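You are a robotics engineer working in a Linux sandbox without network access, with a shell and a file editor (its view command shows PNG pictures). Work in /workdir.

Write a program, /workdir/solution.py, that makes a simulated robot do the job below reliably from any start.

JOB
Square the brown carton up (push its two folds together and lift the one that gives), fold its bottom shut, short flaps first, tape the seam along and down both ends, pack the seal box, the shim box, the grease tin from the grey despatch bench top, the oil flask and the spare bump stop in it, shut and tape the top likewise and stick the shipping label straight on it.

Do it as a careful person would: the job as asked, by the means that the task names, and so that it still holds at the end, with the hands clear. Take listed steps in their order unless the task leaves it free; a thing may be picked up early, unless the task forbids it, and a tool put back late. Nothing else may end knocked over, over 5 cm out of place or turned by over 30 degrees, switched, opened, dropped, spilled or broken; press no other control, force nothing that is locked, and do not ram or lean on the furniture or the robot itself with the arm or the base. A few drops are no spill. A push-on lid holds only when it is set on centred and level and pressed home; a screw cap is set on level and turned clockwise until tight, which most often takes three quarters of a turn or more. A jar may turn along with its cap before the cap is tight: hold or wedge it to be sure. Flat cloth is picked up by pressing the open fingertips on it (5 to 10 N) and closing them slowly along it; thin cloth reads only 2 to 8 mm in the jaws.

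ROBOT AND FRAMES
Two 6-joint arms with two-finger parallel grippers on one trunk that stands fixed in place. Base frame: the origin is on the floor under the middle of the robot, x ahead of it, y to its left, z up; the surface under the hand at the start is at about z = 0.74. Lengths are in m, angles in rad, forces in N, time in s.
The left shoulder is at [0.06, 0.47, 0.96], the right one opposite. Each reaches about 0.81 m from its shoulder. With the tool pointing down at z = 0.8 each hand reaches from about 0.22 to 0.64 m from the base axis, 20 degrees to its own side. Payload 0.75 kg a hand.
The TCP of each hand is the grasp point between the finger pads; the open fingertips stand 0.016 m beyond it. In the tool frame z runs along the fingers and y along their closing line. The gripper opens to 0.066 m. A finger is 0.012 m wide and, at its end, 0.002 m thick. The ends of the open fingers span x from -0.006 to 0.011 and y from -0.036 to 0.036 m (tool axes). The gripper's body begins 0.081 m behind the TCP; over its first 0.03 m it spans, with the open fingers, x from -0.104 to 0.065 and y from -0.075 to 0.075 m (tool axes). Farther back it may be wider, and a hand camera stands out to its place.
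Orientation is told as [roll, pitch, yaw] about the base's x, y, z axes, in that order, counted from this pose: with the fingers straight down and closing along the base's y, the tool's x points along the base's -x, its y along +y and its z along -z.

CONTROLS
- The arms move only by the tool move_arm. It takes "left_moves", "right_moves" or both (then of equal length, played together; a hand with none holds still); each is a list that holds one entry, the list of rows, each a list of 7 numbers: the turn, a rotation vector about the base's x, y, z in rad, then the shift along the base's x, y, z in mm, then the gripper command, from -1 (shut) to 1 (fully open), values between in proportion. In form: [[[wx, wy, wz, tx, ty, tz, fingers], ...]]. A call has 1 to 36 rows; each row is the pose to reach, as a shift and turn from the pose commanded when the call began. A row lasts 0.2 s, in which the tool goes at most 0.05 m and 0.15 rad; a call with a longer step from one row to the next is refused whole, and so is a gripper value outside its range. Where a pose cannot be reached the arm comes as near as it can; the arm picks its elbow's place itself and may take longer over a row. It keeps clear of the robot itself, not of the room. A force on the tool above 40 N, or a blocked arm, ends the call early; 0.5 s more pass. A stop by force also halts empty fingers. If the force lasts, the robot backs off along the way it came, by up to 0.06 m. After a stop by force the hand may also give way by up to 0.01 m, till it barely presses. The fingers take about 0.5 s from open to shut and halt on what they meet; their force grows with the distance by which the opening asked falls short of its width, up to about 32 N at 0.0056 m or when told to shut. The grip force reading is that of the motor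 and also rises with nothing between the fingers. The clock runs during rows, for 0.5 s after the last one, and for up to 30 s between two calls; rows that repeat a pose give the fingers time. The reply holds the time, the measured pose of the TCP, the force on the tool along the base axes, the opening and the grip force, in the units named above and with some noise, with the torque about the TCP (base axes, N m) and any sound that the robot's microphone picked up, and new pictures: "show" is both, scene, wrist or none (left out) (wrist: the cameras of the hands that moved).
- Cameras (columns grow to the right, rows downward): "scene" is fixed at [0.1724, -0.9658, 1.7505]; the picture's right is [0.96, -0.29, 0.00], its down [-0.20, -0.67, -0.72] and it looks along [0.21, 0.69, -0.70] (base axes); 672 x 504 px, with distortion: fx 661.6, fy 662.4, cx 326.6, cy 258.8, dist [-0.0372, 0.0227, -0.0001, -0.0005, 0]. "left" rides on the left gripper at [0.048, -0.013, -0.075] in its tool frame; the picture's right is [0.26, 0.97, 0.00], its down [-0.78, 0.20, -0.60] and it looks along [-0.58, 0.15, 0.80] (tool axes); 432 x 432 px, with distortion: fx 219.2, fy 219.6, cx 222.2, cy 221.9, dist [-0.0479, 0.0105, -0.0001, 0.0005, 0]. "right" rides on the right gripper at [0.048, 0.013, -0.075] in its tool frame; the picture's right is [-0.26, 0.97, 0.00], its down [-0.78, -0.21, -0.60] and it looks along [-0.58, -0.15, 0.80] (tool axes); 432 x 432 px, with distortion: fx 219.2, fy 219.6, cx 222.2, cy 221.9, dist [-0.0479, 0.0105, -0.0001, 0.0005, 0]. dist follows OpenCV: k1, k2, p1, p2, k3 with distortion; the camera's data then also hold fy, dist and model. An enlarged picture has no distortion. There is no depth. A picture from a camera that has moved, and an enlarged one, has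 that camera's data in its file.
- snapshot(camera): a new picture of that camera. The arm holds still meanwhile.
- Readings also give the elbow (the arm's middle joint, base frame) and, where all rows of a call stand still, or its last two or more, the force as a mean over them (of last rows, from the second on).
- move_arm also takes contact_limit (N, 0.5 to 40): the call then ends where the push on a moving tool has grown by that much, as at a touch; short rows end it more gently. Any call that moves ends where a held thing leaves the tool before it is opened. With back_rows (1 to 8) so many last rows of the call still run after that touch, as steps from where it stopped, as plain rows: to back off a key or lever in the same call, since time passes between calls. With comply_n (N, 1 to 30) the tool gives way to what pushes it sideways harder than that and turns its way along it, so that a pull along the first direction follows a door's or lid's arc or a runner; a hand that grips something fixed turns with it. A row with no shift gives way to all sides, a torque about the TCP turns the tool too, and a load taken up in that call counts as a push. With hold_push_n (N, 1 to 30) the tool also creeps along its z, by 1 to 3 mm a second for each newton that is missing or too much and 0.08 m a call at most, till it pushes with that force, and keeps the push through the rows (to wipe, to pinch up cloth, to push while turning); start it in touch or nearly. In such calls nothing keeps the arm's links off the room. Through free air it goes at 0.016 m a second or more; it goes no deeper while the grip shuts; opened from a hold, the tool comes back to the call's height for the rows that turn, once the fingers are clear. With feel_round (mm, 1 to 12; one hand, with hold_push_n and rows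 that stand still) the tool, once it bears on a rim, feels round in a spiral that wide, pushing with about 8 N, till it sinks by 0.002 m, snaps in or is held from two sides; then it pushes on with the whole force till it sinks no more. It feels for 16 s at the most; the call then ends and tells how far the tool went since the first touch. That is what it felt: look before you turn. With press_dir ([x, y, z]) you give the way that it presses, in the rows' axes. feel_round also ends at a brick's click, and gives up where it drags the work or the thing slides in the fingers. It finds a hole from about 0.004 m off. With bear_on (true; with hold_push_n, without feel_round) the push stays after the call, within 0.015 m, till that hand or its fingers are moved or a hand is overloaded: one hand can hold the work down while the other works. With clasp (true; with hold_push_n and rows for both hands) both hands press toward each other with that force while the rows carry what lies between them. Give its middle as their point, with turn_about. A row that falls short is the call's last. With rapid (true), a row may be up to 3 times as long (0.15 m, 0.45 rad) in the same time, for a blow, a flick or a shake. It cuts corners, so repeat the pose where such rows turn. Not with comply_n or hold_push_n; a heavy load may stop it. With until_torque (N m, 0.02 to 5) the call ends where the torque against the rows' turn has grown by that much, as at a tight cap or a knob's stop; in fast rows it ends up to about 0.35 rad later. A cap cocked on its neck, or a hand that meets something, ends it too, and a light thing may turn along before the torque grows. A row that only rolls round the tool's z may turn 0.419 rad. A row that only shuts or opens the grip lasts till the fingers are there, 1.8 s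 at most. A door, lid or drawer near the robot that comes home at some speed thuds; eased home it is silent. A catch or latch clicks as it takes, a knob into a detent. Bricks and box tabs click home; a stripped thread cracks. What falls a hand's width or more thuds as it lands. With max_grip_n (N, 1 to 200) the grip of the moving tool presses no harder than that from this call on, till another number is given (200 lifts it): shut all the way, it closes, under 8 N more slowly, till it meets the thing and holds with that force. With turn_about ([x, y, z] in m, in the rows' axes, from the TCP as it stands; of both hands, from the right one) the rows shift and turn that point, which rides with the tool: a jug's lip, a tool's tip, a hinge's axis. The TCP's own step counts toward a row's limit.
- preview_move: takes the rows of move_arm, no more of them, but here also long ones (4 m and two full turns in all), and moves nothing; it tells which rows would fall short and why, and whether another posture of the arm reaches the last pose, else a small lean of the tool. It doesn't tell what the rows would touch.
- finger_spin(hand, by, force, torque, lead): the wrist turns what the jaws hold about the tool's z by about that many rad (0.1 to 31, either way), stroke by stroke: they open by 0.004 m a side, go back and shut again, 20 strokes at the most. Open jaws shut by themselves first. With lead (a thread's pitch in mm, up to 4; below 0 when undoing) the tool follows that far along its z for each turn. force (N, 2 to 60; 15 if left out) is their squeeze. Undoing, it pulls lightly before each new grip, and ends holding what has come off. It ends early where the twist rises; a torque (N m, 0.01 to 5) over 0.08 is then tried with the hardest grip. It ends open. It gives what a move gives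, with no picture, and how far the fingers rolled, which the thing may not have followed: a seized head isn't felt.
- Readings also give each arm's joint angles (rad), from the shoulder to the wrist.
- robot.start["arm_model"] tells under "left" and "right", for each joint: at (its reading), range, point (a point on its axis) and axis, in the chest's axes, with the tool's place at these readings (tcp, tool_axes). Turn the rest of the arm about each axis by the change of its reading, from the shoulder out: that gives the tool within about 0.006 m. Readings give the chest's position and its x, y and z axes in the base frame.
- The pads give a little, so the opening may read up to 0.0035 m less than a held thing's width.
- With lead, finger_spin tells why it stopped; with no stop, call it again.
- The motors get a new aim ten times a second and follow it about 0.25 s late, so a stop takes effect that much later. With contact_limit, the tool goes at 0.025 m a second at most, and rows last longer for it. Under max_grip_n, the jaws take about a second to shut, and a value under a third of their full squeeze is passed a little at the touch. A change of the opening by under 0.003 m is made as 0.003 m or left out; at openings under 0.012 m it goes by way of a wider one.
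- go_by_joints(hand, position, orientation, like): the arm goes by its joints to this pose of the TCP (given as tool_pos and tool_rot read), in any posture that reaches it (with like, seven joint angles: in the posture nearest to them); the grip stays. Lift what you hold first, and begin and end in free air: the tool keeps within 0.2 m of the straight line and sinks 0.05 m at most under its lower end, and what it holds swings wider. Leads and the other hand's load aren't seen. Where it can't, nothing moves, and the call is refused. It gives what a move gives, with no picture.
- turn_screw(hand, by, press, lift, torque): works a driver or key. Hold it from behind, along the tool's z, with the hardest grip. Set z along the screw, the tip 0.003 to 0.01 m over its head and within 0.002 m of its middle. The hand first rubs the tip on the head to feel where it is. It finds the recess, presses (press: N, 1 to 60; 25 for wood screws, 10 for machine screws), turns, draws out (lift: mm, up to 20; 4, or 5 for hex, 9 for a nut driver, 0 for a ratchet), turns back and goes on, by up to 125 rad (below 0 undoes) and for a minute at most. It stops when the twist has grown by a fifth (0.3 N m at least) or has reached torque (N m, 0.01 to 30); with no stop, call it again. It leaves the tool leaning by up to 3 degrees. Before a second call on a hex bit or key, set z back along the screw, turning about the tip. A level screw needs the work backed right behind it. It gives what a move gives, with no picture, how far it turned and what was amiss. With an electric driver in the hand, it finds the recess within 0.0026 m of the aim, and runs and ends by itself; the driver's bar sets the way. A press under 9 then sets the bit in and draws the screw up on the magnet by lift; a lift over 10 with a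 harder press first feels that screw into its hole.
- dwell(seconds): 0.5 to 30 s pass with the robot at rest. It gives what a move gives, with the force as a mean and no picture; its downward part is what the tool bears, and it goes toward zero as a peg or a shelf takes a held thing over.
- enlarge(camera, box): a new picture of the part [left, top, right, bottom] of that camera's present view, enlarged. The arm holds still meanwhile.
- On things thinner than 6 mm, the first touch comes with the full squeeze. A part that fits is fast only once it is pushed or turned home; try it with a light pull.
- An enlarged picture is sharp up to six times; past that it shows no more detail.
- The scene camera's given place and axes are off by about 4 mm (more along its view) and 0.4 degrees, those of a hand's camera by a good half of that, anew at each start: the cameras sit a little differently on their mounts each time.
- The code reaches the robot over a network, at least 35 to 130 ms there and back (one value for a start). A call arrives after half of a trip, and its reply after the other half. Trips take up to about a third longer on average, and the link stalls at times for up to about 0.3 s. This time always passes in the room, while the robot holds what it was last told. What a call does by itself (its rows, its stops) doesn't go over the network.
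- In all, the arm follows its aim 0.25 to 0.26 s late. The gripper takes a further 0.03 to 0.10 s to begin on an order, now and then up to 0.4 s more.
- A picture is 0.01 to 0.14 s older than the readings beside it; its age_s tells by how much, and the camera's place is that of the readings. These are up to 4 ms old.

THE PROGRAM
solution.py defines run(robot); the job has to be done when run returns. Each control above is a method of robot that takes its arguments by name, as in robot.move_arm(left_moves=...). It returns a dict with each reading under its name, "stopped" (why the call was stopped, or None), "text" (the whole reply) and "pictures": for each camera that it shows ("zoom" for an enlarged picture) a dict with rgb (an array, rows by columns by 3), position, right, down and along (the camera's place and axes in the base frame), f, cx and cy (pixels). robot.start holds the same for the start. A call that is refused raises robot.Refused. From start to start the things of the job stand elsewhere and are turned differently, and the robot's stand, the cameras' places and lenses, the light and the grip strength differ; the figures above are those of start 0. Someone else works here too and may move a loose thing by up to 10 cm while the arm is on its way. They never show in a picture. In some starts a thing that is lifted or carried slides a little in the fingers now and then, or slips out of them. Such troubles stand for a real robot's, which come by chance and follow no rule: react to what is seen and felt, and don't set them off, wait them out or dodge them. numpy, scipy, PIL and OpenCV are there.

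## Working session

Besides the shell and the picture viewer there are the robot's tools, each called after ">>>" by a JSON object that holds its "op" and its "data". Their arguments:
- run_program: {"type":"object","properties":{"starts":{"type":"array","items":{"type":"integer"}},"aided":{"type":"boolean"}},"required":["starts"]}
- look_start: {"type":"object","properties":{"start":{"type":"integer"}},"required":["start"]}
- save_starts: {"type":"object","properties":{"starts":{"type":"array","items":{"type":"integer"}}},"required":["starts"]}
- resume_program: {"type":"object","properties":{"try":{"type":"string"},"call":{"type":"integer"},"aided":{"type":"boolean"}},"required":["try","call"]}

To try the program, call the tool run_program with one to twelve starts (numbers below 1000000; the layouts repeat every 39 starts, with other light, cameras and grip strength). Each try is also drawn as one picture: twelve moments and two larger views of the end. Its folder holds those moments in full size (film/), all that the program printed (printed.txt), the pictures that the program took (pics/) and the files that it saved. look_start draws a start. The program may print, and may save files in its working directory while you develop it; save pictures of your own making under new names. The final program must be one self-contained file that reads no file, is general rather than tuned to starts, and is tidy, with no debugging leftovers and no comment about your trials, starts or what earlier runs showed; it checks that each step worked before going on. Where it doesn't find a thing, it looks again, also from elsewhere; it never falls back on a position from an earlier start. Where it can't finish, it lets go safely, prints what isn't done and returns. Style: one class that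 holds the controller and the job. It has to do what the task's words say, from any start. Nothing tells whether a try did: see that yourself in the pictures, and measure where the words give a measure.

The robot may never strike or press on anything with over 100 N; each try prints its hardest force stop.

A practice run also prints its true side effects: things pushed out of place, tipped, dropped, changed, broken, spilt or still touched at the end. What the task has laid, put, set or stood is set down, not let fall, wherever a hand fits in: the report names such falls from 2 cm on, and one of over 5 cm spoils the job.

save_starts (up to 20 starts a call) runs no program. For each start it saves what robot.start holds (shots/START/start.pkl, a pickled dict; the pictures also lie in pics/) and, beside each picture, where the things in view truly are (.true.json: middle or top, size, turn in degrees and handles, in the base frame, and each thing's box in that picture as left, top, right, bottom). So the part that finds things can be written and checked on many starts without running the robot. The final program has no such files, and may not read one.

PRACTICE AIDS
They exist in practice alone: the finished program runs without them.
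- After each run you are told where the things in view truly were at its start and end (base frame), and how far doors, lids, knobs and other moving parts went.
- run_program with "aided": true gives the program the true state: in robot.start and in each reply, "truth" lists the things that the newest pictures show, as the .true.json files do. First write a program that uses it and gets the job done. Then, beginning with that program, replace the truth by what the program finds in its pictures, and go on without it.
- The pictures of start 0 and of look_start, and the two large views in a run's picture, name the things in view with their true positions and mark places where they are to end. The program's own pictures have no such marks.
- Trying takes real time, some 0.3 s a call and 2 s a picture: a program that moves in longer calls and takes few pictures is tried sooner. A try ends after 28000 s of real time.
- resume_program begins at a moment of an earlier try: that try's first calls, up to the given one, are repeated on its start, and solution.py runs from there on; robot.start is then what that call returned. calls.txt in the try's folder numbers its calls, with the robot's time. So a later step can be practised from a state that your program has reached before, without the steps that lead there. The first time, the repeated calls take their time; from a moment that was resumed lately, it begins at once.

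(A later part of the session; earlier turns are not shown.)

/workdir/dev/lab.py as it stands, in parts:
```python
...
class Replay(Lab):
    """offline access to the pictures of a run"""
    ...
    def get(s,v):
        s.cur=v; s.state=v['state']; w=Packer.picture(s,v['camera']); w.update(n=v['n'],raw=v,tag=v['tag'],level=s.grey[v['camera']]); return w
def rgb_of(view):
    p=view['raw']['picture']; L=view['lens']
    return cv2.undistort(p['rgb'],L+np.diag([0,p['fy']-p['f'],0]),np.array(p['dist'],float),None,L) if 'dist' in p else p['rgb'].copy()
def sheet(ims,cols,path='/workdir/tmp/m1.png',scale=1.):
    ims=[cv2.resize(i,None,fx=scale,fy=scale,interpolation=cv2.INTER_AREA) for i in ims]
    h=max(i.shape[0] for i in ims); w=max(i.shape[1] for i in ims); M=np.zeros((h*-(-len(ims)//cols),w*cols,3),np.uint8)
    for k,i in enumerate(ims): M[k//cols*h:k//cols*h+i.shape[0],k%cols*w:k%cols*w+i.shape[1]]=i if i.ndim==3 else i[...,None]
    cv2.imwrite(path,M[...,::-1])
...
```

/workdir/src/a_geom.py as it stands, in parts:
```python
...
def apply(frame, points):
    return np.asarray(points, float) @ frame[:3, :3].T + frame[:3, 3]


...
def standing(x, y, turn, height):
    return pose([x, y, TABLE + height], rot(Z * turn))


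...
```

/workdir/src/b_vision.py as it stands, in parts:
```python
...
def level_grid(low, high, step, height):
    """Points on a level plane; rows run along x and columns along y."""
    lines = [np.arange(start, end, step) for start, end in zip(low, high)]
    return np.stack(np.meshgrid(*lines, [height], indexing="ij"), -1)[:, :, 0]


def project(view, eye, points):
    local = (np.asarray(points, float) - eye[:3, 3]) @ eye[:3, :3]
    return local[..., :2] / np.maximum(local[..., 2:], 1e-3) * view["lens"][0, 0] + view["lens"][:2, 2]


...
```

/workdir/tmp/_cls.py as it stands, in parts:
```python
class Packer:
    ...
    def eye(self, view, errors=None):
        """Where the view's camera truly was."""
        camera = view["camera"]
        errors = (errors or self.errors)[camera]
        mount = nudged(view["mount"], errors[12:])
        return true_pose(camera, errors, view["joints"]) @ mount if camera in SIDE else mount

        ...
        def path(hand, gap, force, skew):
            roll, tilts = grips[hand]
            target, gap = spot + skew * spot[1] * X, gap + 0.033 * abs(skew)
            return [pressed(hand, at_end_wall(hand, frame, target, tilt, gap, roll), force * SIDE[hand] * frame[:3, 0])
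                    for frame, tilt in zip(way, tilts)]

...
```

>>> {"op": "resume_program", "data": {"try": "114_start22", "call": 270, "aided": true}}

```text
start 22: the program ran to its end; ended at 639 s after 97 calls; force stops 0; side effects: none; picture: runs/115_start22/film.png
truly, at the start (base frame, m): brown carton middle [0.433, -0.148, 0.742], turned -77.0 degrees; seal box middle [0.294, 0.257, 0.756], turned 105.0 degrees; brown carton inside top [0.389, -0.158, 0.828], turned -77.0 degrees; shim box middle [0.262, 0.017, 0.751], turned 24.0 degrees; grease tin middle [0.274, 0.134, 0.753], turned 85.0 degrees; oil flask middle [0.434, 0.192, 0.755], turned 131.0 degrees; spare bump stop middle [0.354, 0.09, 0.76], turned -171.0 degrees; shipping label middle [0.565, 0.151, 0.815], turned -106.0 degrees; brown carton left bottom flap middle [0.337, -0.134, 0.749], turned to 0.0 degrees (shut 90.0, open 0.0); brown carton front bottom flap middle [0.341, -0.169, 0.742], turned to 0.0 degrees (shut 90.0, open 0.0); brown carton left wall middle [0.425, -0.114, 0.749], turned to 2.0 degrees (shut 90.0, open 0.0); brown carton back bottom flap middle [0.379, -0.335, 0.752], turned to 0.0 degrees (shut 90.0, open 0.0); brown carton left top flap middle [0.512, -0.094, 0.749], turned to 0.0 degrees (shut 90.0, open 0.0); brown carton front top flap middle [0.524, -0.127, 0.742], turned to 0.0 degrees (shut 90.0, open 0.0); brown carton back wall middle [0.471, -0.314, 0.752], turned to 178.0 degrees (shut 90.0, open 0.0); brown carton right bottom flap middle [0.391, -0.368, 0.745], turned to -0.0 degrees (shut 90.0, open 0.0)
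truly, at the end (base frame, m): brown carton middle [0.326, -0.176, 0.876], turned -36.0 degrees; seal box middle [0.387, 0.343, 0.756], turned 116.0 degrees; brown carton inside top [0.376, -0.106, 0.921], turned -36.0 degrees; shim box middle [0.466, 0.265, 0.751], turned -169.0 degrees; grease tin middle [0.257, 0.282, 0.753], turned 134.0 degrees; oil flask middle [0.522, 0.346, 0.755], turned 161.0 degrees; spare bump stop middle [0.232, 0.183, 0.76], turned 56.0 degrees; shipping label middle [0.565, 0.151, 0.815], turned -106.0 degrees; brown carton left bottom flap middle [0.312, -0.058, 0.923], turned to 90.0 degrees (shut 90.0, open 0.0); brown carton right wall middle [0.474, -0.176, 0.876], turned to 91.3 degrees (shut 90.0, open 0.0); brown carton right bottom flap middle [0.438, -0.152, 0.92], turned to 94.4 degrees (shut 90.0, open 0.0); brown carton left wall middle [0.276, -0.033, 0.876], turned to 91.3 degrees (shut 90.0, open 0.0); brown carton back bottom flap middle [0.399, -0.068, 0.927], turned to 90.3 degrees (shut 90.0, open 0.0); brown carton front bottom flap middle [0.351, -0.141, 0.927], turned to 90.3 degrees (shut 90.0, open 0.0); brown carton right top flap middle [0.474, -0.176, 0.787], turned to 0.1 degrees (shut 90.0, open 0.0); brown carton back wall middle [0.424, -0.033, 0.876], turned to 88.7 degrees (shut 90.0, open 0.0)
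truly, parts that move: brown carton left bottom flap turns from 90 (shut) to 0 (open) degrees: 0 at the start, 0 to 146.4 on the way, 90 at the end; brown carton front bottom flap turns from 90 (shut) to 0 (open) degrees: 0 at the start, 0 to 90.3 on the way, 90.3 at the end; brown carton left wall turns from 90 (shut) to 0 (open) degrees: 2 at the start, 2 to 95.3 on the way, 91.3 at the end; brown carton back bottom flap turns from 90 (shut) to 0 (open) degrees: 0 at the start, 0 to 90.3 on the way, 90.3 at the end; brown carton left top flap turns from 90 (shut) to 0 (open) degrees: 0 at the start, 0 to 0.1 on the way, 0.1 at the end; brown carton front top flap turns from 90 (shut) to 0 (open) degrees: 0 at the start, -2.4 to 0.7 on the way, 0.7 at the end; brown carton back wall turns from 90 (shut) to 0 (open) degrees: 178 at the start, 45 to 178 on the way, 88.7 at the end; brown carton right bottom flap turns from 90 (shut) to 0 (open) degrees: -0 at the start, -0.1 to 154.8 on the way, 94.4 at the end
```

```bash
cd /workdir && grep -E "sight|roll|tape \[|RECOV" runs/115_start22/log.txt | cut -c1-150 | head -24
```

```text
[314 547] sight 0.83 [ -8.8  -1.6  -2.1  -0.1 -11.2  -0.5] err (array([ 0., -7.,  0.]), array([-0., -0., -1.]))
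[315 550]   roll [ 0.154  0.016 90.     0.     0.   ] -> [155.  -2.  13.] o0.0218
[316 550]       true roller [156.  -1.  13.] dip 90 axle [-0.02 -1.   -0.  ] carton [ 0.  6. -0.] 0.2
[317 552]   roll [ 0.136  0.009 90.    -2.5    0.   ] -> [133.   2.   9.] o0.0218
[318 552]       true roller [136.   2.   8.] dip 89 axle [-0. -1.  0.] carton [ 0.  6. -0.] 0.2
[319 555]   roll [ 0.133  0.045 90.    -4.5    0.   ] -> [120.   5.  46.] o0.0227
[320 555]       true roller [137.   5.  43.] dip 85 axle [ 0.01 -1.   -0.  ] carton [ 0.  6. -0.] 0.2
[321 556]   roll [ 0.133  0.055 90.    -3.5    0.   ] -> [116.   7.  60.] o0.0227
[322 556]       true roller [133.   6.  56.] dip 86 axle [-0. -1. -0.] carton [ 0.  6. -0.] 0.2
[323 557]   roll [ 0.133  0.06  90.    -3.5    0.   ] -> [115.   6.  63.] o0.0225
[324 557]       true roller [132.   6.  60.] dip 86 axle [-0.01 -1.   -0.  ] carton [ 0.  6. -0.] 0.2
[325 559]   roll [ 0.106  0.066 88.     0.    -7.   ] -> [122.  -5.  56.] o0.0225
[326 559]       true roller [135.  -2.  53.] dip 82 axle [-0.03 -1.    0.02] carton [ 0.  6. -0.] 0.2
[327 562]   roll [ 0.04   0.066 80.    -1.    -8.   ] -> [36.  2. 63.] o0.0218
[328 562]       true roller [ 35. -37.  68.] dip 80 axle [-0.02 -0.98  0.21] carton [-0.  5. -1.] 0.3
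[333 580]   roll [-0.1    0.066 35.    -1.    -6.5  ] -> [-109.    1.   60.] o0.0220
[334 580]       true roller [-110.  -44.   67.] dip 35 axle [-0.21 -0.97  0.14] carton [-0.  5. -1.] 0.3
[335 581]   roll [-0.115  0.066 35.    -1.    -6.   ] -> [-128.   -0.   58.] o0.0220
[336 581]       true roller [-138.  -47.   54.] dip 39 axle [-0.22 -0.97  0.14] carton [-0.  5. -1.] 0.3
[337 582]   roll [-0.12   0.066 35.    -1.    -6.   ] -> [-136.    0.   50.] o0.0218
[338 582]       true roller [-143.  -46.   51.] dip 39 axle [-0.23 -0.96  0.14] carton [-0.  5. -1.] 0.3
[339 584]   roll [-0.133  0.044 35.     3.     0.   ] -> [-127.    4.   45.] o0.0223
[340 584]       true roller [-139.  -41.   42.] dip 39 axle [-0.21 -0.96  0.16] carton [-0.  5. -1.] 0.3
[341 587]   roll [-0.127  0.016 35.     5.     0.   ] -> [-110.   12.   38.] o0.0241
```

```bash
cd /workdir && cat > tmp/t61.py <<'E'
import sys; sys.path.insert(0,'/workdir/dev')
from j import *
s=Replay('114_start22')
out=[]
for v in s.saved:
    t=v['truth'].get('red tape gun')
    if t and v['camera']=='right' and 295<v['n']<305:
        V=s.get(v); V['r'],V['g'],V['b']=np.moveaxis(rgb_of(V).astype(np.float32),2,0)
        G=standing(*t['centre'][:2],t['yaw']*DEG,0)
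        for h in (.055,):
            g=apply(G,level_grid((.0,-.08),(.18,.08),.0004,h)); px=project(V,s.eye(V),g).astype(np.float32)
            im=cv2.remap(rgb_of(V),px,None,cv2.INTER_CUBIC); im=np.clip((im/255.)**.6*255,0,255).astype(np.uint8)
            for y in(-.062,-.05): cv2.line(im,(int((y+.08)/.0004),0),(int((y+.08)/.0004),449),(0,255,0),1)
            cv2.circle(im,(int((.08-.05)/.0004),int(.1415/.0004)),30,(255,255,0),1); out.append(im)
print(len(out)); sheet(out[:3],3)
E
cd tmp && python3 t61.py; sed -n 40,80p ../dev/lab.py | cut -c1-200
```

```text
1
        M=carton_panels(np.eye(4),th,s.true_flaps)[0]; K=[k for k,n in enumerate(names) if n in T]
        if len(K)<3: return None,th,s.true_flaps
        A=M[K]; B=np.array([T[names[k]]['centre'] for k in K]); R=Rotation.align_vectors(B-B.mean(0),A-A.mean(0))[0].as_matrix()
        return pose(B.mean(0)-R@A.mean(0),R),th,s.true_flaps.copy()
    def tell(s,tag='',cams=('scene',)):
        if cams: s.truth={}
        for c in cams: s.picture(c)
        C,th,f=s.true_carton(); T=s.truth; fl=' '.join(e[0]+'['+' '.join(f"{T[f'{w} {e} flap']['now']:.0f}" if f'{w} {e} flap' in T else '?' for w in WALLS)+']' for e in('bottom','top'))
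        s.p(tag,*(() if C is None else ('TRUE',C[:3,3],f'{bearing(C[:3,0])/DEG:.1f}','z',C[:3,2].round(2))),f'th{th/DEG:.0f}',fl); return C,th,f
    def ck(s,name,*a):
        s.call('dwell',seconds=0.5); d={k:v for k,v in s.__dict__.items() if k not in NOSAVE}; d['state']={k:v for k,v in s.state.items() if k!='pictures'}
        pickle.dump(d,open(f'ck_{name}.pkl','wb')); s.p('CK',name,s.n,*a)
    def save(s): pickle.dump(dict(views=s.views,**{k:v for k,v in s.__dict__.items() if k in('errors','grey','mount','fold','carton','blocks','places')}),open('views.pkl','wb'))
class Replay(Lab):
    """offline access to the pictures of a run"""
    def __init__(s,run):
        s.dir=glob.glob(f'/workdir/runs/{run}')[0]; d=pickle.load(open(s.dir+'/views.pkl','rb')); s.saved=d.pop('views'); s.__dict__.update(d); s.n=0; s.out=sys.stdout; s.truth={}; s.true_flaps=np.zer
        for v in s.saved: s.truth.update(v['truth'])
    def call(s,name,**k): return dict(pictures={'x':s.cur['picture']})
    def get(s,v):
        s.cur=v; s.state=v['state']; w=Packer.picture(s,v['camera']); w.update(n=v['n'],raw=v,tag=v['tag'],level=s.grey[v['camera']]); return w
def rgb_of(view):
    p=view['raw']['picture']; L=view['lens']
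    return cv2.undistort(p['rgb'],L+np.diag([0,p['fy']-p['f'],0]),np.array(p['dist'],float),None,L) if 'dist' in p else p['rgb'].copy()
def sheet(ims,cols,path='/workdir/tmp/m1.png',scale=1.):
    ims=[cv2.resize(i,None,fx=scale,fy=scale,interpolation=cv2.INTER_AREA) for i in ims]
    h=max(i.shape[0] for i in ims); w=max(i.shape[1] for i in ims); M=np.zeros((h*-(-len(ims)//cols),w*cols,3),np.uint8)
    for k,i in enumerate(ims): M[k//cols*h:k//cols*h+i.shape[0],k%cols*w:k%cols*w+i.shape[1]]=i if i.ndim==3 else i[...,None]
    cv2.imwrite(path,M[...,::-1])
def overlay(s,view,boxes):
    im=rgb_of(view); im[view['known']<.5]=im[view['known']<.5]//2+np.uint8([0,0,70])
    if boxes is not None:
        w,sp,px,n=outline(view,s.eye(view),boxes); o=warm_edges(view,px,n,2.)
        for u,k in zip(px,o): cv2.circle(im,np.round(u).astype(int).tolist(),1,(0,255,0) if np.isfinite(k) else (255,0,255),-1)
    return im
```

View /workdir/tmp/m1.png

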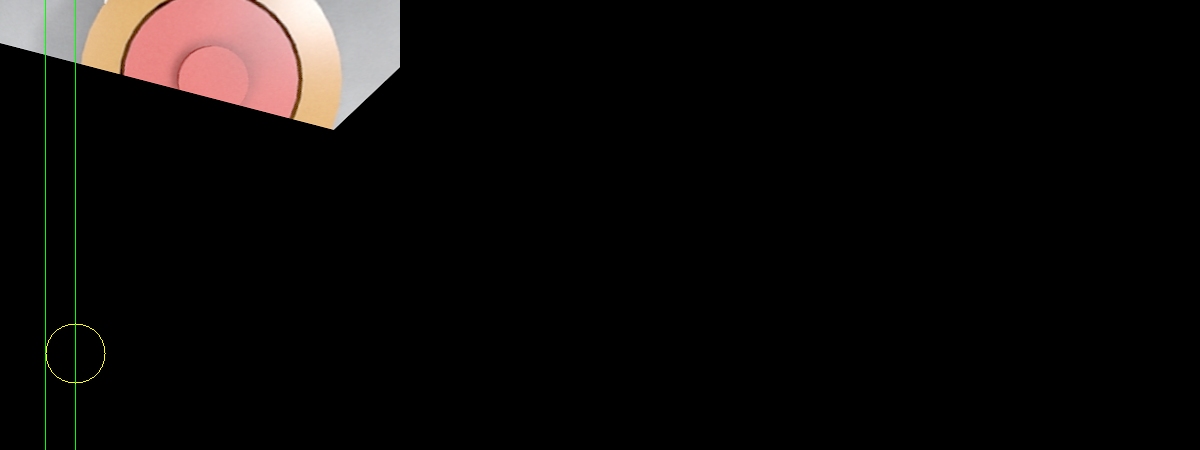

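```bash
cd /workdir && ls && wc -l src/*.py && cat dev/cfg.json && cat src/g_tape.py
```

```text
__pycache__
build.sh
cfg.sh
dev
final.py
fl.sh
log.sh
mk.sh
pics
res.sh
rolls.sh
runs
shots
solution.py
src
src_before_tidy
start0
sum.sh
tmp
tools_montage.py
   396 src/a_geom.py
   255 src/a_poses.py
   255 src/b_vision.py
   200 src/c_motion.py
   210 src/d_look.py
   258 src/e_bench.py
   306 src/f_carton.py
   153 src/g_tape.py
   182 src/h_job.py
     4 src/z_run.py
  2219 total
{"resume":["114_start22","short1"],"stop":"bottom","fatal":1,"rolls":2}

    # ------------------------------------------------------------ taping

    def take_gun(self):
        """Raises the tape gun's handle in a light grip, so that it pivots to a steep lean, then grips it hard."""

        def ease(place, lean, tilt):
            grasp = gun_grasp(lean, tilt)
            way = [leaned("right", place @ grasp @ pose(-0.09 * Z)), place @ grasp @ pose(-0.04 * Z)]
            way += raising(place, grasp)
            middles, radii, _ = sweep([("right", frame) for frame in way[:3]], [])
            gaps = {name: (block_gap(block, middles) - radii).min()
                    for name, block in self.blocks.items() if name not in ("tape gun", "bench")}
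            body = min(gaps.pop("stand"), gaps.pop("right shoulder"))
            tightest = min(room("right", way) / 0.18, body / 0.03, min(gaps.values()) / 0.01, 1)
            return tightest + 0.006 * lean - 0.015 * abs(tilt)

        def choose(place):
            choices = product((40, 30, 20, 10, 0), (0, 8, -8, 15, -15))
            return gun_grasp(*max(choices, key=lambda angles: ease(place, *angles)))

        grasp = self.pick("tape gun", "right", choose, 12)
        self.gun_way = raising(self.places["tape gun"], grasp)
        if not self.holds("right"):
            self.release("right", 0.02)
            raise Trouble("the tape gun was not gripped")
        self.move(speed=0.05, rest=3, right=self.gun_way[1:-1])
        self.move(grip={"right": -1}, rest=6, options={"max_grip_n": 200})
        top = self.gun_way[-1]
        self.move(speed=0.08, free=["right"], right=[top, leaned("right", shifted(top, 0.05 * Z))])
        self.held["right"] = "tape gun", inverse(gun_grasp(GUN_LEAN))

    def sight_gun(self):
        """Holds the tape gun over the carton's far end, and sees how it has come to sit in the fingers."""
        for station in ((0.16, 0.105), (0.13, 0.095), (0.18, 0.12)):
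            grasp = inverse(self.held["right"][1])
            self.travel(right=leaned("right", gun_frame(self.carton, *station, 90) @ grasp))
            views, tool = [self.picture("left"), self.picture("scene")], self.tool("right")
            eyes = [self.eye(view) for view in views]
            x, score = fit_shape(views, eyes, lambda x: tape_boxes(tool @ inverse(nudged(grasp, x))),
                                 ("tape", "red"), [0.008, 0.002, 0.005, 0.01, 0.25, 0.01])
            if score > 0.4:
                self.held["right"] = "tape gun", inverse(nudged(grasp, x))
                return
        raise Trouble("the tape gun was not seen in the hand")

    def return_gun(self):
        """Lays the tape gun back; its head comes down first and turns it level in the fingers."""
        self.withdraw("left")
        self.travel(right=leaned("right", shifted(self.gun_way[-1], 0.03 * Z)))
        self.move(free=["right"], right=self.gun_way[:-3:-1])
        self.move(speed=0.035, right=self.gun_way[-3::-1])
        self.held["right"] = "tape gun", inverse(self.gun_way[0]) @ self.places["tape gun"]
        self.release("right", 0.022)
        self.move(free=["right"], right=self.back_and_up("right", 0.025, 0.1))

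    def roll(self, *stations, speed=0.04):
        """Takes the gun's roller through stations of the carton, and gives where it got to.

        A station is the roller's x and z, the gun's dip, and the push along x and along z.
        """
        gun, way = self.held["right"][1], []
        for x, z, dip, along, up in stations:
            frame = gun_frame(self.carton, x + 0.001 * along, z + 0.0005 * up, dip) @ inverse(gun)
            way.append(pressed("right", frame, self.carton[:3, :3] @ [along, 0, up], apply(gun, ROLLER)))
        self.move(speed=speed, right=way)
        return apply(inverse(self.carton) @ self.tool("right") @ gun, ROLLER)

    def tape_far_end(self):
        """Rolls the tape up the far end, feeling for the wall and its edge, and on to the top."""
        self.roll((AT_END + 0.022, AT_TOP + 0.025, 90, 0, 0), (AT_END + 0.018, 0.016, 90, 0, 0), speed=0.08)
        self.rest_free(["right"])
        wall = self.roll((AT_END + 0.005, 0.009, 90, 0, 0), (AT_END, 0.009, 90, -2.5, 0), speed=0.025)[0]
        self.roll((wall, 0.009, 90, -4.5, 0), (wall, 0.045, 90, -4.5, 0), speed=0.03)
        for z in np.arange(-0.012, 0.03, 0.005):
            if self.roll((wall, AT_TOP + z, 90, -3.5, 0), speed=0.03)[0] < wall - 0.018:
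                break
        else:
            raise Trouble("the roller did not get over the far edge")
        self.roll((wall - 0.027, AT_TOP, 88, 0, -7), speed=0.025)
        if self.roll((0.04, AT_TOP, 80, -1, -8))[0] > 0.075:
            raise Trouble("the roller does not run along the seam")

    def tape_near_end(self):
        """Rolls the tape on along the seam and down the near end, and cuts it there."""
        level = self.roll((-0.03, AT_TOP, 60, -1, -7), (-0.08, AT_TOP, 36, -1, -6.5), (-0.1, AT_TOP, 35, -1, -6.5))[2]
        for x in np.arange(-0.115, -0.165, -0.005):
            x, _, z = self.roll((x, AT_TOP, 35, -1, -6), speed=0.03)
            if z < level - 0.0065:
                break
        else:
            raise Trouble("the roller did not get over the near edge")
        wall = self.roll((x, 0.044, 35, 1, 0), (x + 0.003, 0.044, 35, 3, 0), speed=0.03)[0]
        self.roll((wall, 0.044, 35, 5, 0), (wall, 0.016, 35, 5, 0), speed=0.03)
        self.roll((wall, 0.017, 56, 3.5, 0))
        self.roll((-0.16, 0.017, 56, 0, 0), (-0.162, 0.095, 56, 0, 0), (-0.07, 0.125, 66, 0, 0), speed=0.06)
        self.rest_free(["right"])

    def run_tape(self):
        """Tapes the seam and both ends, while the left hand holds the carton: astride the seam, then beside it."""
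        carton = self.carton
        self.tape_far_end()
        lifted = on_long_flap("left", carton, 90, -0.012)
        self.move(speed=0.06, free=["left"], left=[lifted, shifted(lifted, carton[:3, :3] @ [-0.02, 0, 0.028])])
        self.move(free=["left"], left=beside_seam(carton, -0.025))
        self.move(speed=0.05, left=[beside_seam(carton, 0.003), pressed("left", beside_seam(carton, 0.003), -12 * Z)])
        self.tape_near_end()
        away = leaned("left", shifted(beside_seam(carton, 0), 0.08 * Z + 0.05 * carton[:3, 1]))
        self.move(speed=0.06, free=["left"], left=[beside_seam(carton, -0.012), away])

    def tape_shares(self):
        """How much of the far end's upper part, of the seam and of the near end's upper part is seen to be taped."""
        carton, views = self.carton, []
        for hand, end in (("right", 1), ("left", -1)):
            target = apply(carton, [end * (LENGTH / 2 - 0.01), 0, ON_END - 0.01])
            steps = [(0.17, 0.04, 0.17), (0.15, 0.1, 0.17), (0.12, 0.16, 0.17), (0.09, 0.16, 0.22)]
            places = [target + carton[:3, :3] @ [end * out, SIDE[hand] * aside, up] for out, aside, up in steps]
            views += self.look(hand, target, places)
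        views.append(self.picture("scene"))
        down = np.linspace([LENGTH / 2 + CARD, 0, ON_END - 0.012], [LENGTH / 2 + CARD, 0, ON_END - 0.036], 6)
        seam = np.linspace([-0.106, 0, ON_END], [0.106, 0, ON_END], 40)
        shares = []
        for line, normal in ((down, X), (seam, Z), (down * [-1, 1, 1], -X)):
            points = apply(carton, line[:, None] + np.array([-0.006, 0.006, -0.06, -0.05, 0.05, 0.06])[:, None] * Y)
            taped = np.zeros((len(line), 2), bool)
            for view in views:
                eye = self.eye(view)
                if unit(eye[:3, 3] - points[0, 0]) @ carton[:3, :3] @ normal > 0.15:
                    saturation = sample(view["saturation"], project(view, eye, points))
                    taped |= saturation[:, :2] > max(0.45, np.median(saturation[:, 2:]) + 0.1)
            shares.append(taped.all(axis=1).mean())
        return np.array(shares)

    def taped(self):
        return self.flaps[[0, 2]].min() > 75 * DEG and (self.tape_shares() >= [0.8, 0.92, 0.8]).all()

    def seal(self):
        """Folds the long flaps over the short ones and tapes them."""
        if self.taped():
            return
        if self.jammed:
            self.shift(packing, self.pack_place)
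            self.fold_short_flaps()
        self.shift(taping, self.work_place)
        self.fold_long_flaps()
        self.spot("tape gun")
        self.take_gun()
        self.sight_gun()
        self.run_tape()
        self.return_gun()
        self.locate(corner=0.03, flaps=0.02)
        if not self.taped():
            raise Trouble("the tape does not cover the seam and both ends")
```

```bash
cd /workdir && cat src/a_geom.py | sed -n 1,400p
```

```text
from contextlib import suppress
from functools import partial
from itertools import islice, product

import cv2
import numpy as np
from scipy.ndimage import map_coordinates
from scipy.spatial.transform import Rotation

X, Y, Z = np.eye(3)
DEG = np.pi / 180
CUBE = np.array(list(np.ndindex(2, 2, 2))) * 2.0 - 1
TABLE = 0.74
SIDE = {"left": 1, "right": -1}
CAMERAS = ("left", "right", "scene")
FIXTURES = ("label", "tape gun", "board", "stand")
OTHER = {"left": "right", "right": "left"}
RAMP = 0.006 * np.arange(15)
JOINT_LOW = np.array([-3.05, -1.815, 0.035, -3.05, 0.2, -3.05])
JOINT_HIGH = np.array([3.05, 1.22, 3.106, 3.05, 2.199, 3.05])
STIFFNESS = np.array([50, 250, 260, 75, 250, 8.6])
TOOL_DOWN = np.diag([-1.0, 1.0, -1.0])
FINGERTIP = np.array([0.0025, 0.0, 0.016])
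FINGER_EDGES = np.array([[0.0104, 0.0412, 0.004], [0.0086, 0.0332, 0.016],
                         [-0.0017, 0.0332, 0.016], [-0.0038, 0.0332, 0.004]])
FINGER_HULL = np.array([*product((-0.004, 0.011), (-0.002, 0.005), [0.018]),
                        *product((-0.027, 0.027), (-0.002, 0.03), [-0.042]),
                        *product((-0.027, 0.027), (0, 0.03), [-0.068])])
FINGER_BALLS = [(0.001, 0.011, 0.005), (0.004, -0.004, 0.01), (0.007, -0.024, 0.016), (0.011, -0.048, 0.022)]

# Carton: inner length and width, card thickness, and for the long and the short sides the
# crease's distance from the walls' middle and the flap's length.
LENGTH, WIDTH, CARD = 0.24, 0.17, 0.0035
CREASE, FLAP, SLOT = (0.051, 0.047), (0.085, 0.086), 0.004
ON_FLAPS, ON_END = CREASE[0] + FLAP[0], CREASE[0] + CARD
OPEN, SHUT = np.zeros(4), np.full(4, np.pi / 2)
LABEL_Y = 0.038

# Spots inside the carton that the hands clasp it in line with, to stand it up and to turn it over.
STANDING_SPOT, TURNING_SPOT = np.array([0, 0.028, 0.02]), np.array([0, 0, -0.02])

# Each item's place in the carton, clear of the short flaps' sweep, and the hand's lean (degrees) that lets it in.
SLOTS = {
    "seal box": ((-0.005, -0.04, 0), 16),
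    "shim box": ((0.08, -0.04, 0), 36),
    "grease tin": ((-0.005, -0.04, 0.03), 24),
    "oil flask": ((0, 0.04, 0), 10),
    "spare bump stop": ((0, 0.04, 0.028), 20),
}

# The tape gun in its own frame (x along the handle, z along the roll's axle): its roller, and balls that cover it.
ROLLER, GUN_LEAN = np.array([0.1415, -0.05, 0.029]), 53
AT_END, AT_TOP = LENGTH / 2 + CARD + 0.012, ON_END + 0.012
GUN_BALLS = np.array([[0.036, 0.01, 0.029, 0.056], [*ROLLER, 0.028],
                      [0.1, -0.03, 0.029, 0.03], [-0.14, -0.0165, 0.029, 0.02]])

# Ranges of hue and saturation, and the least brightness against the bench.
COLOURS = {
    "card": ((24, 42), (0.2, 0.52), 0.15),
    "tape": ((20, 35.5), (0.53, 0.84), 0.3),
    "orange": ((13, 28.5), (0.47, 2), 0.3),
    "red": ((-14, 11), (0.22, 2), 0.4),
    "green": ((120, 165), (0.17, 2), 0.25),
    "blue": ((208, 236), (0.2, 2), 0.6),
    "grey": ((-99, 399), (-1, 0.14), 0.66),
}

# Patterns of things seen from above. A part is a colour map, a weight, a shape and the holes in that shape;
# a shape is a disc (x, y, radius) or a rectangle (x, y, half length, half width).
BLANK = [("card", 1, (0, 0, 0.205, 0.136)), ("card", -0.7, (0, 0, 0.245, 0.176), (0, 0, 0.205, 0.136))]
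BOARD = [("light", 4, (0.006, 0, 0.006, 0.21)), ("light", -3, (-0.006, 0, 0.006, 0.21)),
         ("grey", 2, (-0.006, 0, 0.006, 0.21)), ("light", 1, (0.04, 0, 0.04, 0.21))]


def striped_box(colour, length, width):
    box, stripe = (0, 0, length, width), (0, 0.74 * width, length, 0.26 * width)
    white = (0, -0.26 * width, length, 0.74 * width)
    around = (0, -0.26 * width - 0.004, length + 0.006, 0.74 * width + 0.002)
    return [(colour, 1, stripe), (colour, -1, (0, 0.74 * width, length + 0.008, 0.26 * width + 0.008), stripe),
            ("light", 0.7, white), ("light", -0.7, around, box), (colour, -1, around)]


# Things on the bench: half length, half width, height and pattern.
THINGS = {
    "seal box": (0.0375, 0.025, 0.032, striped_box("blue", 0.0375, 0.025)),
    "shim box": (0.0275, 0.02, 0.022, striped_box("red", 0.0275, 0.02)),
    "grease tin": (0.0255, 0.0255, 0.026, [
        ("green", 1.4, (0, 0, 0.0255), (0, 0, 0.019)),
        ("green", -0.6, (0, 0, 0.011)),
        ("green", -0.7, (0, 0, 0.031), (0, 0, 0.0255))]),
    "oil flask": (0.047, 0.022, 0.03, [
        ("blue", 1, (-0.011, 0, 0.036, 0.022), (-0.011, 0, 0.029, 0.015)),
        ("blue", -0.5, (-0.011, 0, 0.028, 0.014)),
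        ("dark", 0.3, (0.04, 0, 0.006, 0.009)),
        ("blue", -0.5, (-0.011, 0, 0.042, 0.028), (-0.011, 0, 0.036, 0.022))]),
    "spare bump stop": (0.022, 0.022, 0.04, [
        ("orange", 1, (0, 0, 0.019), (0, 0, 0.007)), ("orange", -0.6, (0, 0, 0.03), (0, 0, 0.022)),
        ("light", -0.1, (0, 0, 0.006)), ("light", 0.1, (0, 0, 0.018), (0, 0, 0.007)),
        ("dark", 0.3, (0, 0, 0.006)), ("dark", -0.3, (0, 0, 0.018), (0, 0, 0.007))]),
    "label": (0.057, 0.038, 0.075, [
        ("light", 1.3, (0, 0, 0.057, 0.038), (0, 0, 0.05, 0.031)),
        ("light", -1.3, (0, 0, 0.064, 0.045), (0, 0, 0.057, 0.038)),
        ("dark", 0.4, (0.025, 0, 0.056, 0.058), (0, 0, 0.06, 0.04))]),
    "tape gun": (0.1535, 0.0625, 0.05, [
        ("red", 0.5, (0.036, 0.01, 0.037)),
        ("red", -0.4, (0.036, 0.01, 0.05), (0.036, 0.01, 0.038)),
        ("red", 0.7, (-0.089, -0.0165, 0.064, 0.0105)),
        ("red", -0.7, (-0.093, -0.0165, 0.068, 0.018), (-0.089, -0.0165, 0.064, 0.0105))]),
}


class Trouble(Exception):
    """A step of the job cannot be finished."""


# ---------------------------------------------------------------- geometry


def rot(vector):
    return cv2.Rodrigues(np.asarray(vector, float))[0]


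def rotvec(matrix):
    return Rotation.from_matrix(matrix[:3, :3]).as_rotvec()


def unit(vector):
    return np.asarray(vector, float) / np.linalg.norm(vector)


def wrap(angle, period=2 * np.pi):
    return (angle + period / 2) % period - period / 2


def heading(angle):
    return np.array([np.cos(angle), np.sin(angle), 0.0])


def bearing(vector):
    return np.arctan2(vector[1], vector[0])


def pose(position=(0, 0, 0), axes=np.eye(3)):
    result = np.eye(4)
    result[:3, :3], result[:3, 3] = axes, position
    return result


def inverse(frame):
    return pose(-frame[:3, :3].T @ frame[:3, 3], frame[:3, :3].T)


def apply(frame, points):
    return np.asarray(points, float) @ frame[:3, :3].T + frame[:3, 3]


def shifted(frame, step):
    return pose(step) @ frame


def turned(frame, vector, about):
    return pose(about - rot(vector) @ about, rot(vector)) @ frame


def nudged(frame, change):
    """The frame shifted by change[:3] and turned in its place by change[3:]."""
    return pose(frame[:3, 3] + change[:3], rot(change[3:]) @ frame[:3, :3])


def difference(start, end):
    return np.r_[end[:3, 3] - start[:3, 3], rotvec(end[:3, :3] @ start[:3, :3].T)]


def blend(start, end, share):
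    return nudged(start, difference(start, end) * share)


def axes(z, x):
    """Axes with z as given and x as near as can be to the given one."""
    z = unit(z)
    x = unit(x - z * np.dot(x, z))
    return np.c_[x, np.cross(z, x), z]


def tip_pose(point, z, x):
    """Tool pose with the middle between the fingertips at point."""
    return pose(point, axes(z, x)) @ pose(-FINGERTIP)


def slope(towards, angle):
    """Direction that runs along towards and dips by angle."""
    return np.cos(angle) * unit(towards) - np.sin(angle) * Z


# ---------------------------------------------------------------- arms


def shoulder(hand):
    return np.array([0.06, 0.47 * SIDE[hand], 0.96])


def chain(hand, joints):
    """Tool pose, elbow and wrist for the six joint angles."""
    turn = -SIDE[hand] * Z
    upper = rot(turn * joints[0]) @ rot(Y * joints[1])
    fore = upper @ rot(Y * joints[2])
    tool = fore @ rot(turn * joints[3]) @ rot(Y * joints[4]) @ rot(turn * joints[5])
    elbow = shoulder(hand) + upper @ [0.06, 0, 0.3]
    wrist = elbow + 0.3 * fore[:, 2]
    return pose(wrist + 0.2 * tool[:, 2], tool), elbow, wrist


def forward(hand, joints):
    return chain(hand, joints)[0]


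def lag(hand, joints, way):
    """How far the soft joints trail their command, by weight and by friction, when turning that way."""

    def height(angles):
        tool, elbow, wrist = chain(hand, angles)
        return 0.3 * elbow[2] + 0.3 * wrist[2] + 0.4 * tool[2, 3]

    weight = np.array([height(joints + step) - height(joints) for step in 1e-4 * np.eye(6)]) / 1e-4
    friction = np.abs(weight) * [0, 0.029, 0.022, 0.02, 0, 0] + [0.0022, 0.0028, 0.003, 0.002, 0.004, 0.002]
    return weight * [0, 0.052, 0.037, 0.1, 0.04, 0] + way * friction


def joints_for(hand, frame, near=np.zeros(6)):
    """Joint angles for a tool pose that follow on from near, and their margin (below 0: out of reach).

    The wrist is always bent the same way, so that it never has to pass through straight.
    """
    sign = -SIDE[hand]
    wrist = frame[:3, 3] - 0.2 * frame[:3, 2] - shoulder(hand)
    upper, crook, reach = np.hypot(0.06, 0.3), np.arctan2(0.06, 0.3), np.linalg.norm(wrist)
    bend = np.arccos(np.clip((reach**2 - upper**2 - 0.09) / (0.6 * upper), -1, 1))
    lean = np.arctan2(np.hypot(*wrist[:2]), wrist[2]) - np.arctan2(0.3 * np.sin(bend), upper + 0.3 * np.cos(bend))
    rest = (rot(Z * bearing(wrist)) @ rot(Y * (lean + bend))).T @ frame[:3, :3]
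    joints = np.array([sign * bearing(wrist), lean - crook, bend + crook, sign * bearing(rest[:, 2]),
                       np.arccos(np.clip(rest[2, 2], -1, 1)), sign * bearing(rest[2] * [-1, 1, 0])])
    joints[[3, 5]] = near[[3, 5]] + wrap(joints[[3, 5]] - near[[3, 5]])
    return joints, min((joints - JOINT_LOW).min(), (JOINT_HIGH - joints).min(), 10 * (0.603 - reach))


def pressed(hand, frame, force, point=FINGERTIP):
    """The pose to aim at so that the soft arm, held up at frame, pushes with this force at a point of the tool."""
    joints = joints_for(hand, frame)[0]
    levers = [apply(forward(hand, joints + step), point) - apply(frame, point) for step in 1e-4 * np.eye(6)]
    return forward(hand, joints + np.array(levers) @ force / 1e-4 / STIFFNESS)


def leaned(hand, frame):
    """The pose, leaned about its TCP as far as the arm's length asks, or to keep the wrist bent."""
    for _ in range(45):
        joints, home = joints_for(hand, frame)[0], shoulder(hand) - frame[:3, 3]
        if np.linalg.norm(apply(frame, -0.2 * Z) - shoulder(hand)) > 0.585 or joints[1] > 1.17:
            axis = np.cross(home, frame[:3, 2])
        elif joints[4] < 0.3:
            axis = np.cross(home, Z)
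        else:
            break
        frame = nudged(frame, np.r_[0, 0, 0, 2 * DEG * unit(axis)])
    return frame


def room(hand, frames):
    """The arm's least margin on a way through these poses."""
    joints, least = joints_for(hand, frames[0])
    for start, end in zip(frames, frames[1:]):
        for share in (0.25, 0.5, 0.75, 1):
            joints, margin = joints_for(hand, blend(start, end, share), joints)
            least = min(least, margin)
    return least


def easiest(hand, way, choices):
    """The first of the choices for which the arm has room on way(choice), else the one with the most room."""
    return max(choices, key=lambda choice: min(room(hand, way(choice)), 0.25))


def arm_balls(hand, joints, opening=0.066, load=()):
    """Middles and radii of balls that cover the fingers, what they hold, the hand and the forearm."""
    tool, elbow, wrist = chain(hand, joints)
    balls = [*load, [0.052, 0, -0.08, 0.022], [-0.095, 0, -0.113, 0.028], [-0.055, 0, -0.113, 0.028],
             [-0.012, 0, -0.115, 0.034], [0, 0, -0.17, 0.034], [0, 0, -0.21, 0.042]]
    for y in (-1, 1):
        balls += [[0.0025, y * (opening / 2 + out), z, radius] for out, z, radius in FINGER_BALLS]
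        balls += [[0, y * 0.062, -0.082, 0.02], [0, y * 0.025, -0.082, 0.02]]
    balls = np.array(balls)
    return np.r_[apply(tool, balls[:, :3]), np.linspace(wrist, elbow, 7)[1:]], np.r_[balls[:, 3], [0.045] * 6]


def block_gap(block, points):
    """Distances of points from a block (its frame and half sizes), below 0 inside it."""
    beyond = np.abs(apply(inverse(block[0]), points)) - block[1]
    return np.linalg.norm(np.maximum(beyond, 0), axis=-1) + np.minimum(beyond.max(axis=-1), 0)


def board(foot, half_width):
    """The block behind the face of the leaflet's board, which leans back from its foot."""
    return foot @ pose(axes=rot(Y * 36 * DEG)) @ pose([0.15, 0, 0.165]), [0.15, half_width, 0.165]


# ---------------------------------------------------------------- carton


def carton_panels(frame, corner=np.pi / 2, flaps=np.zeros(8)):
    """Middles, axes and half sizes of the four walls, the four upper and the four lower flaps.

    The frame lies in the middle of the walls, x along the long ones and z along the creases between
    them. Each group runs -y, +x, +y, -x. Corner is the angle between the walls, 0 when flat.
    """
    across = np.array([np.cos(corner), np.sin(corner), 0.0])
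    middles, turns, halves = np.zeros((12, 3)), np.zeros((12, 3, 3)), np.zeros((12, 3))
    for i in range(4):
        sign, short = (1 if i < 2 else -1), i % 2
        along, size = (sign * across, WIDTH) if short else (sign * X, LENGTH)
        foot = sign * X * LENGTH / 2 if short else -sign * across * WIDTH / 2
        out = np.array([along[1], -along[0], 0.0])
        middles[i], turns[i], halves[i] = foot + out * CARD / 2, [along, Z, out], [size / 2, CREASE[short], CARD / 2]
        for k, up in ((4 + i, Z), (8 + i, -Z)):
            cos, sin = np.cos(flaps[k - 4]), np.sin(flaps[k - 4])
            run, face = cos * up - sin * out, cos * out + sin * up
            middles[k] = foot + up * CREASE[short] + run * FLAP[short] / 2 + face * CARD / 2
            turns[k], halves[k] = [along, run, face], [size / 2 - SLOT, FLAP[short] / 2, CARD / 2]
    return apply(frame, middles), turns @ frame[:3, :3].T, halves


def lying(fold, corner):
    """The carton's frame when it lies on a long wall whose left fold is at this frame on the bench."""
    return fold @ pose([(LENGTH + WIDTH * np.cos(corner)) / 2, 0, CARD + WIDTH / 2 * np.sin(corner)], np.c_[X, Z, -Y])


def standing(x, y, turn, height):
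    return pose([x, y, TABLE + height], rot(Z * turn))


def at_height(place, height):
    return shifted(place, (TABLE + height - place[2, 3]) * Z)


def corners(boxes):
    middles, turns, halves = boxes
    return middles[:, None] + (CUBE * halves[:, None]) @ turns


def grounded(frame, corner, flaps):
    """The carton's frame, raised or lowered until the carton rests on the bench."""
    return shifted(frame, (TABLE - corners(carton_panels(frame, corner, flaps))[..., 2].min()) * Z)


def carton_block(frame, corner, flaps):
    points = corners(carton_panels(np.eye(4), corner, flaps)).reshape(-1, 3)
    return frame @ pose((points.max(axis=0) + points.min(axis=0)) / 2), np.ptp(points, axis=0) / 2


def carton_points(frame, corner=np.pi / 2, flaps=np.zeros(8)):
    """Points spread over all the carton's panels."""
    middles, turns, halves = carton_panels(frame, corner, flaps)
    spots = np.array([[x, y, 0] for x in np.linspace(-1, 1, 11) for y in np.linspace(-1, 1, 4)])
    return (middles[:, None] + (spots * halves[:, None]) @ turns).reshape(-1, 3)


def thing_block(name, place):
    """The block that a thing takes up, mirrored into the bench; the label's block is that of its feeder."""
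    length, width, height, _ = THINGS[name]
    if name == "label":
        return place @ pose(0.0135 * X), np.array([0.072, 0.062, height])
    return place, np.array([length, width, height])


def tape_boxes(gun):
    """Middles, axes and half sizes of boxes that make up the gun's roll and the tape that runs to its roller."""
    frames = [gun @ pose([0.036, 0.01, 0.029], rot(Z * angle)) for angle in np.arange(6) * np.pi / 6]
    frames = np.array(frames + [gun @ pose([0.106, -0.011, 0.029], rot(-Z * 62 * DEG)), gun @ pose(ROLLER)])
    halves = [[0.0516, 0.0138, 0.024]] * 6 + [[0.052, 0.001, 0.024], [0.011, 0.011, 0.024]]
    return frames[:, :3, 3], frames[:, :3, :3].transpose(0, 2, 1), np.array(halves)


def thing_balls(name):
    """Balls that cover a thing, in its own frame."""
    length, width, height, _ = THINGS[name]
    return GUN_BALLS if name == "tape gun" else [[x * (length - width), 0, height / 2, 1.3 * width] for x in (-1, 1)]


def beyond(aim, reached, wanted):
    """An aim on the bench, corrected by a limited part of what was missed."""
    return slid(aim, np.clip(0.8 * difference(reached, wanted)[[0, 1, 5]], [-0.02, -0.02, -0.12], [0.02, 0.02, 0.12]))


def slid(frame, change):
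    """The frame shifted over the bench by change[:2] and turned about the upright by change[2]."""
    return nudged(frame, np.r_[change[:2], 0, 0, 0, change[2]])
```

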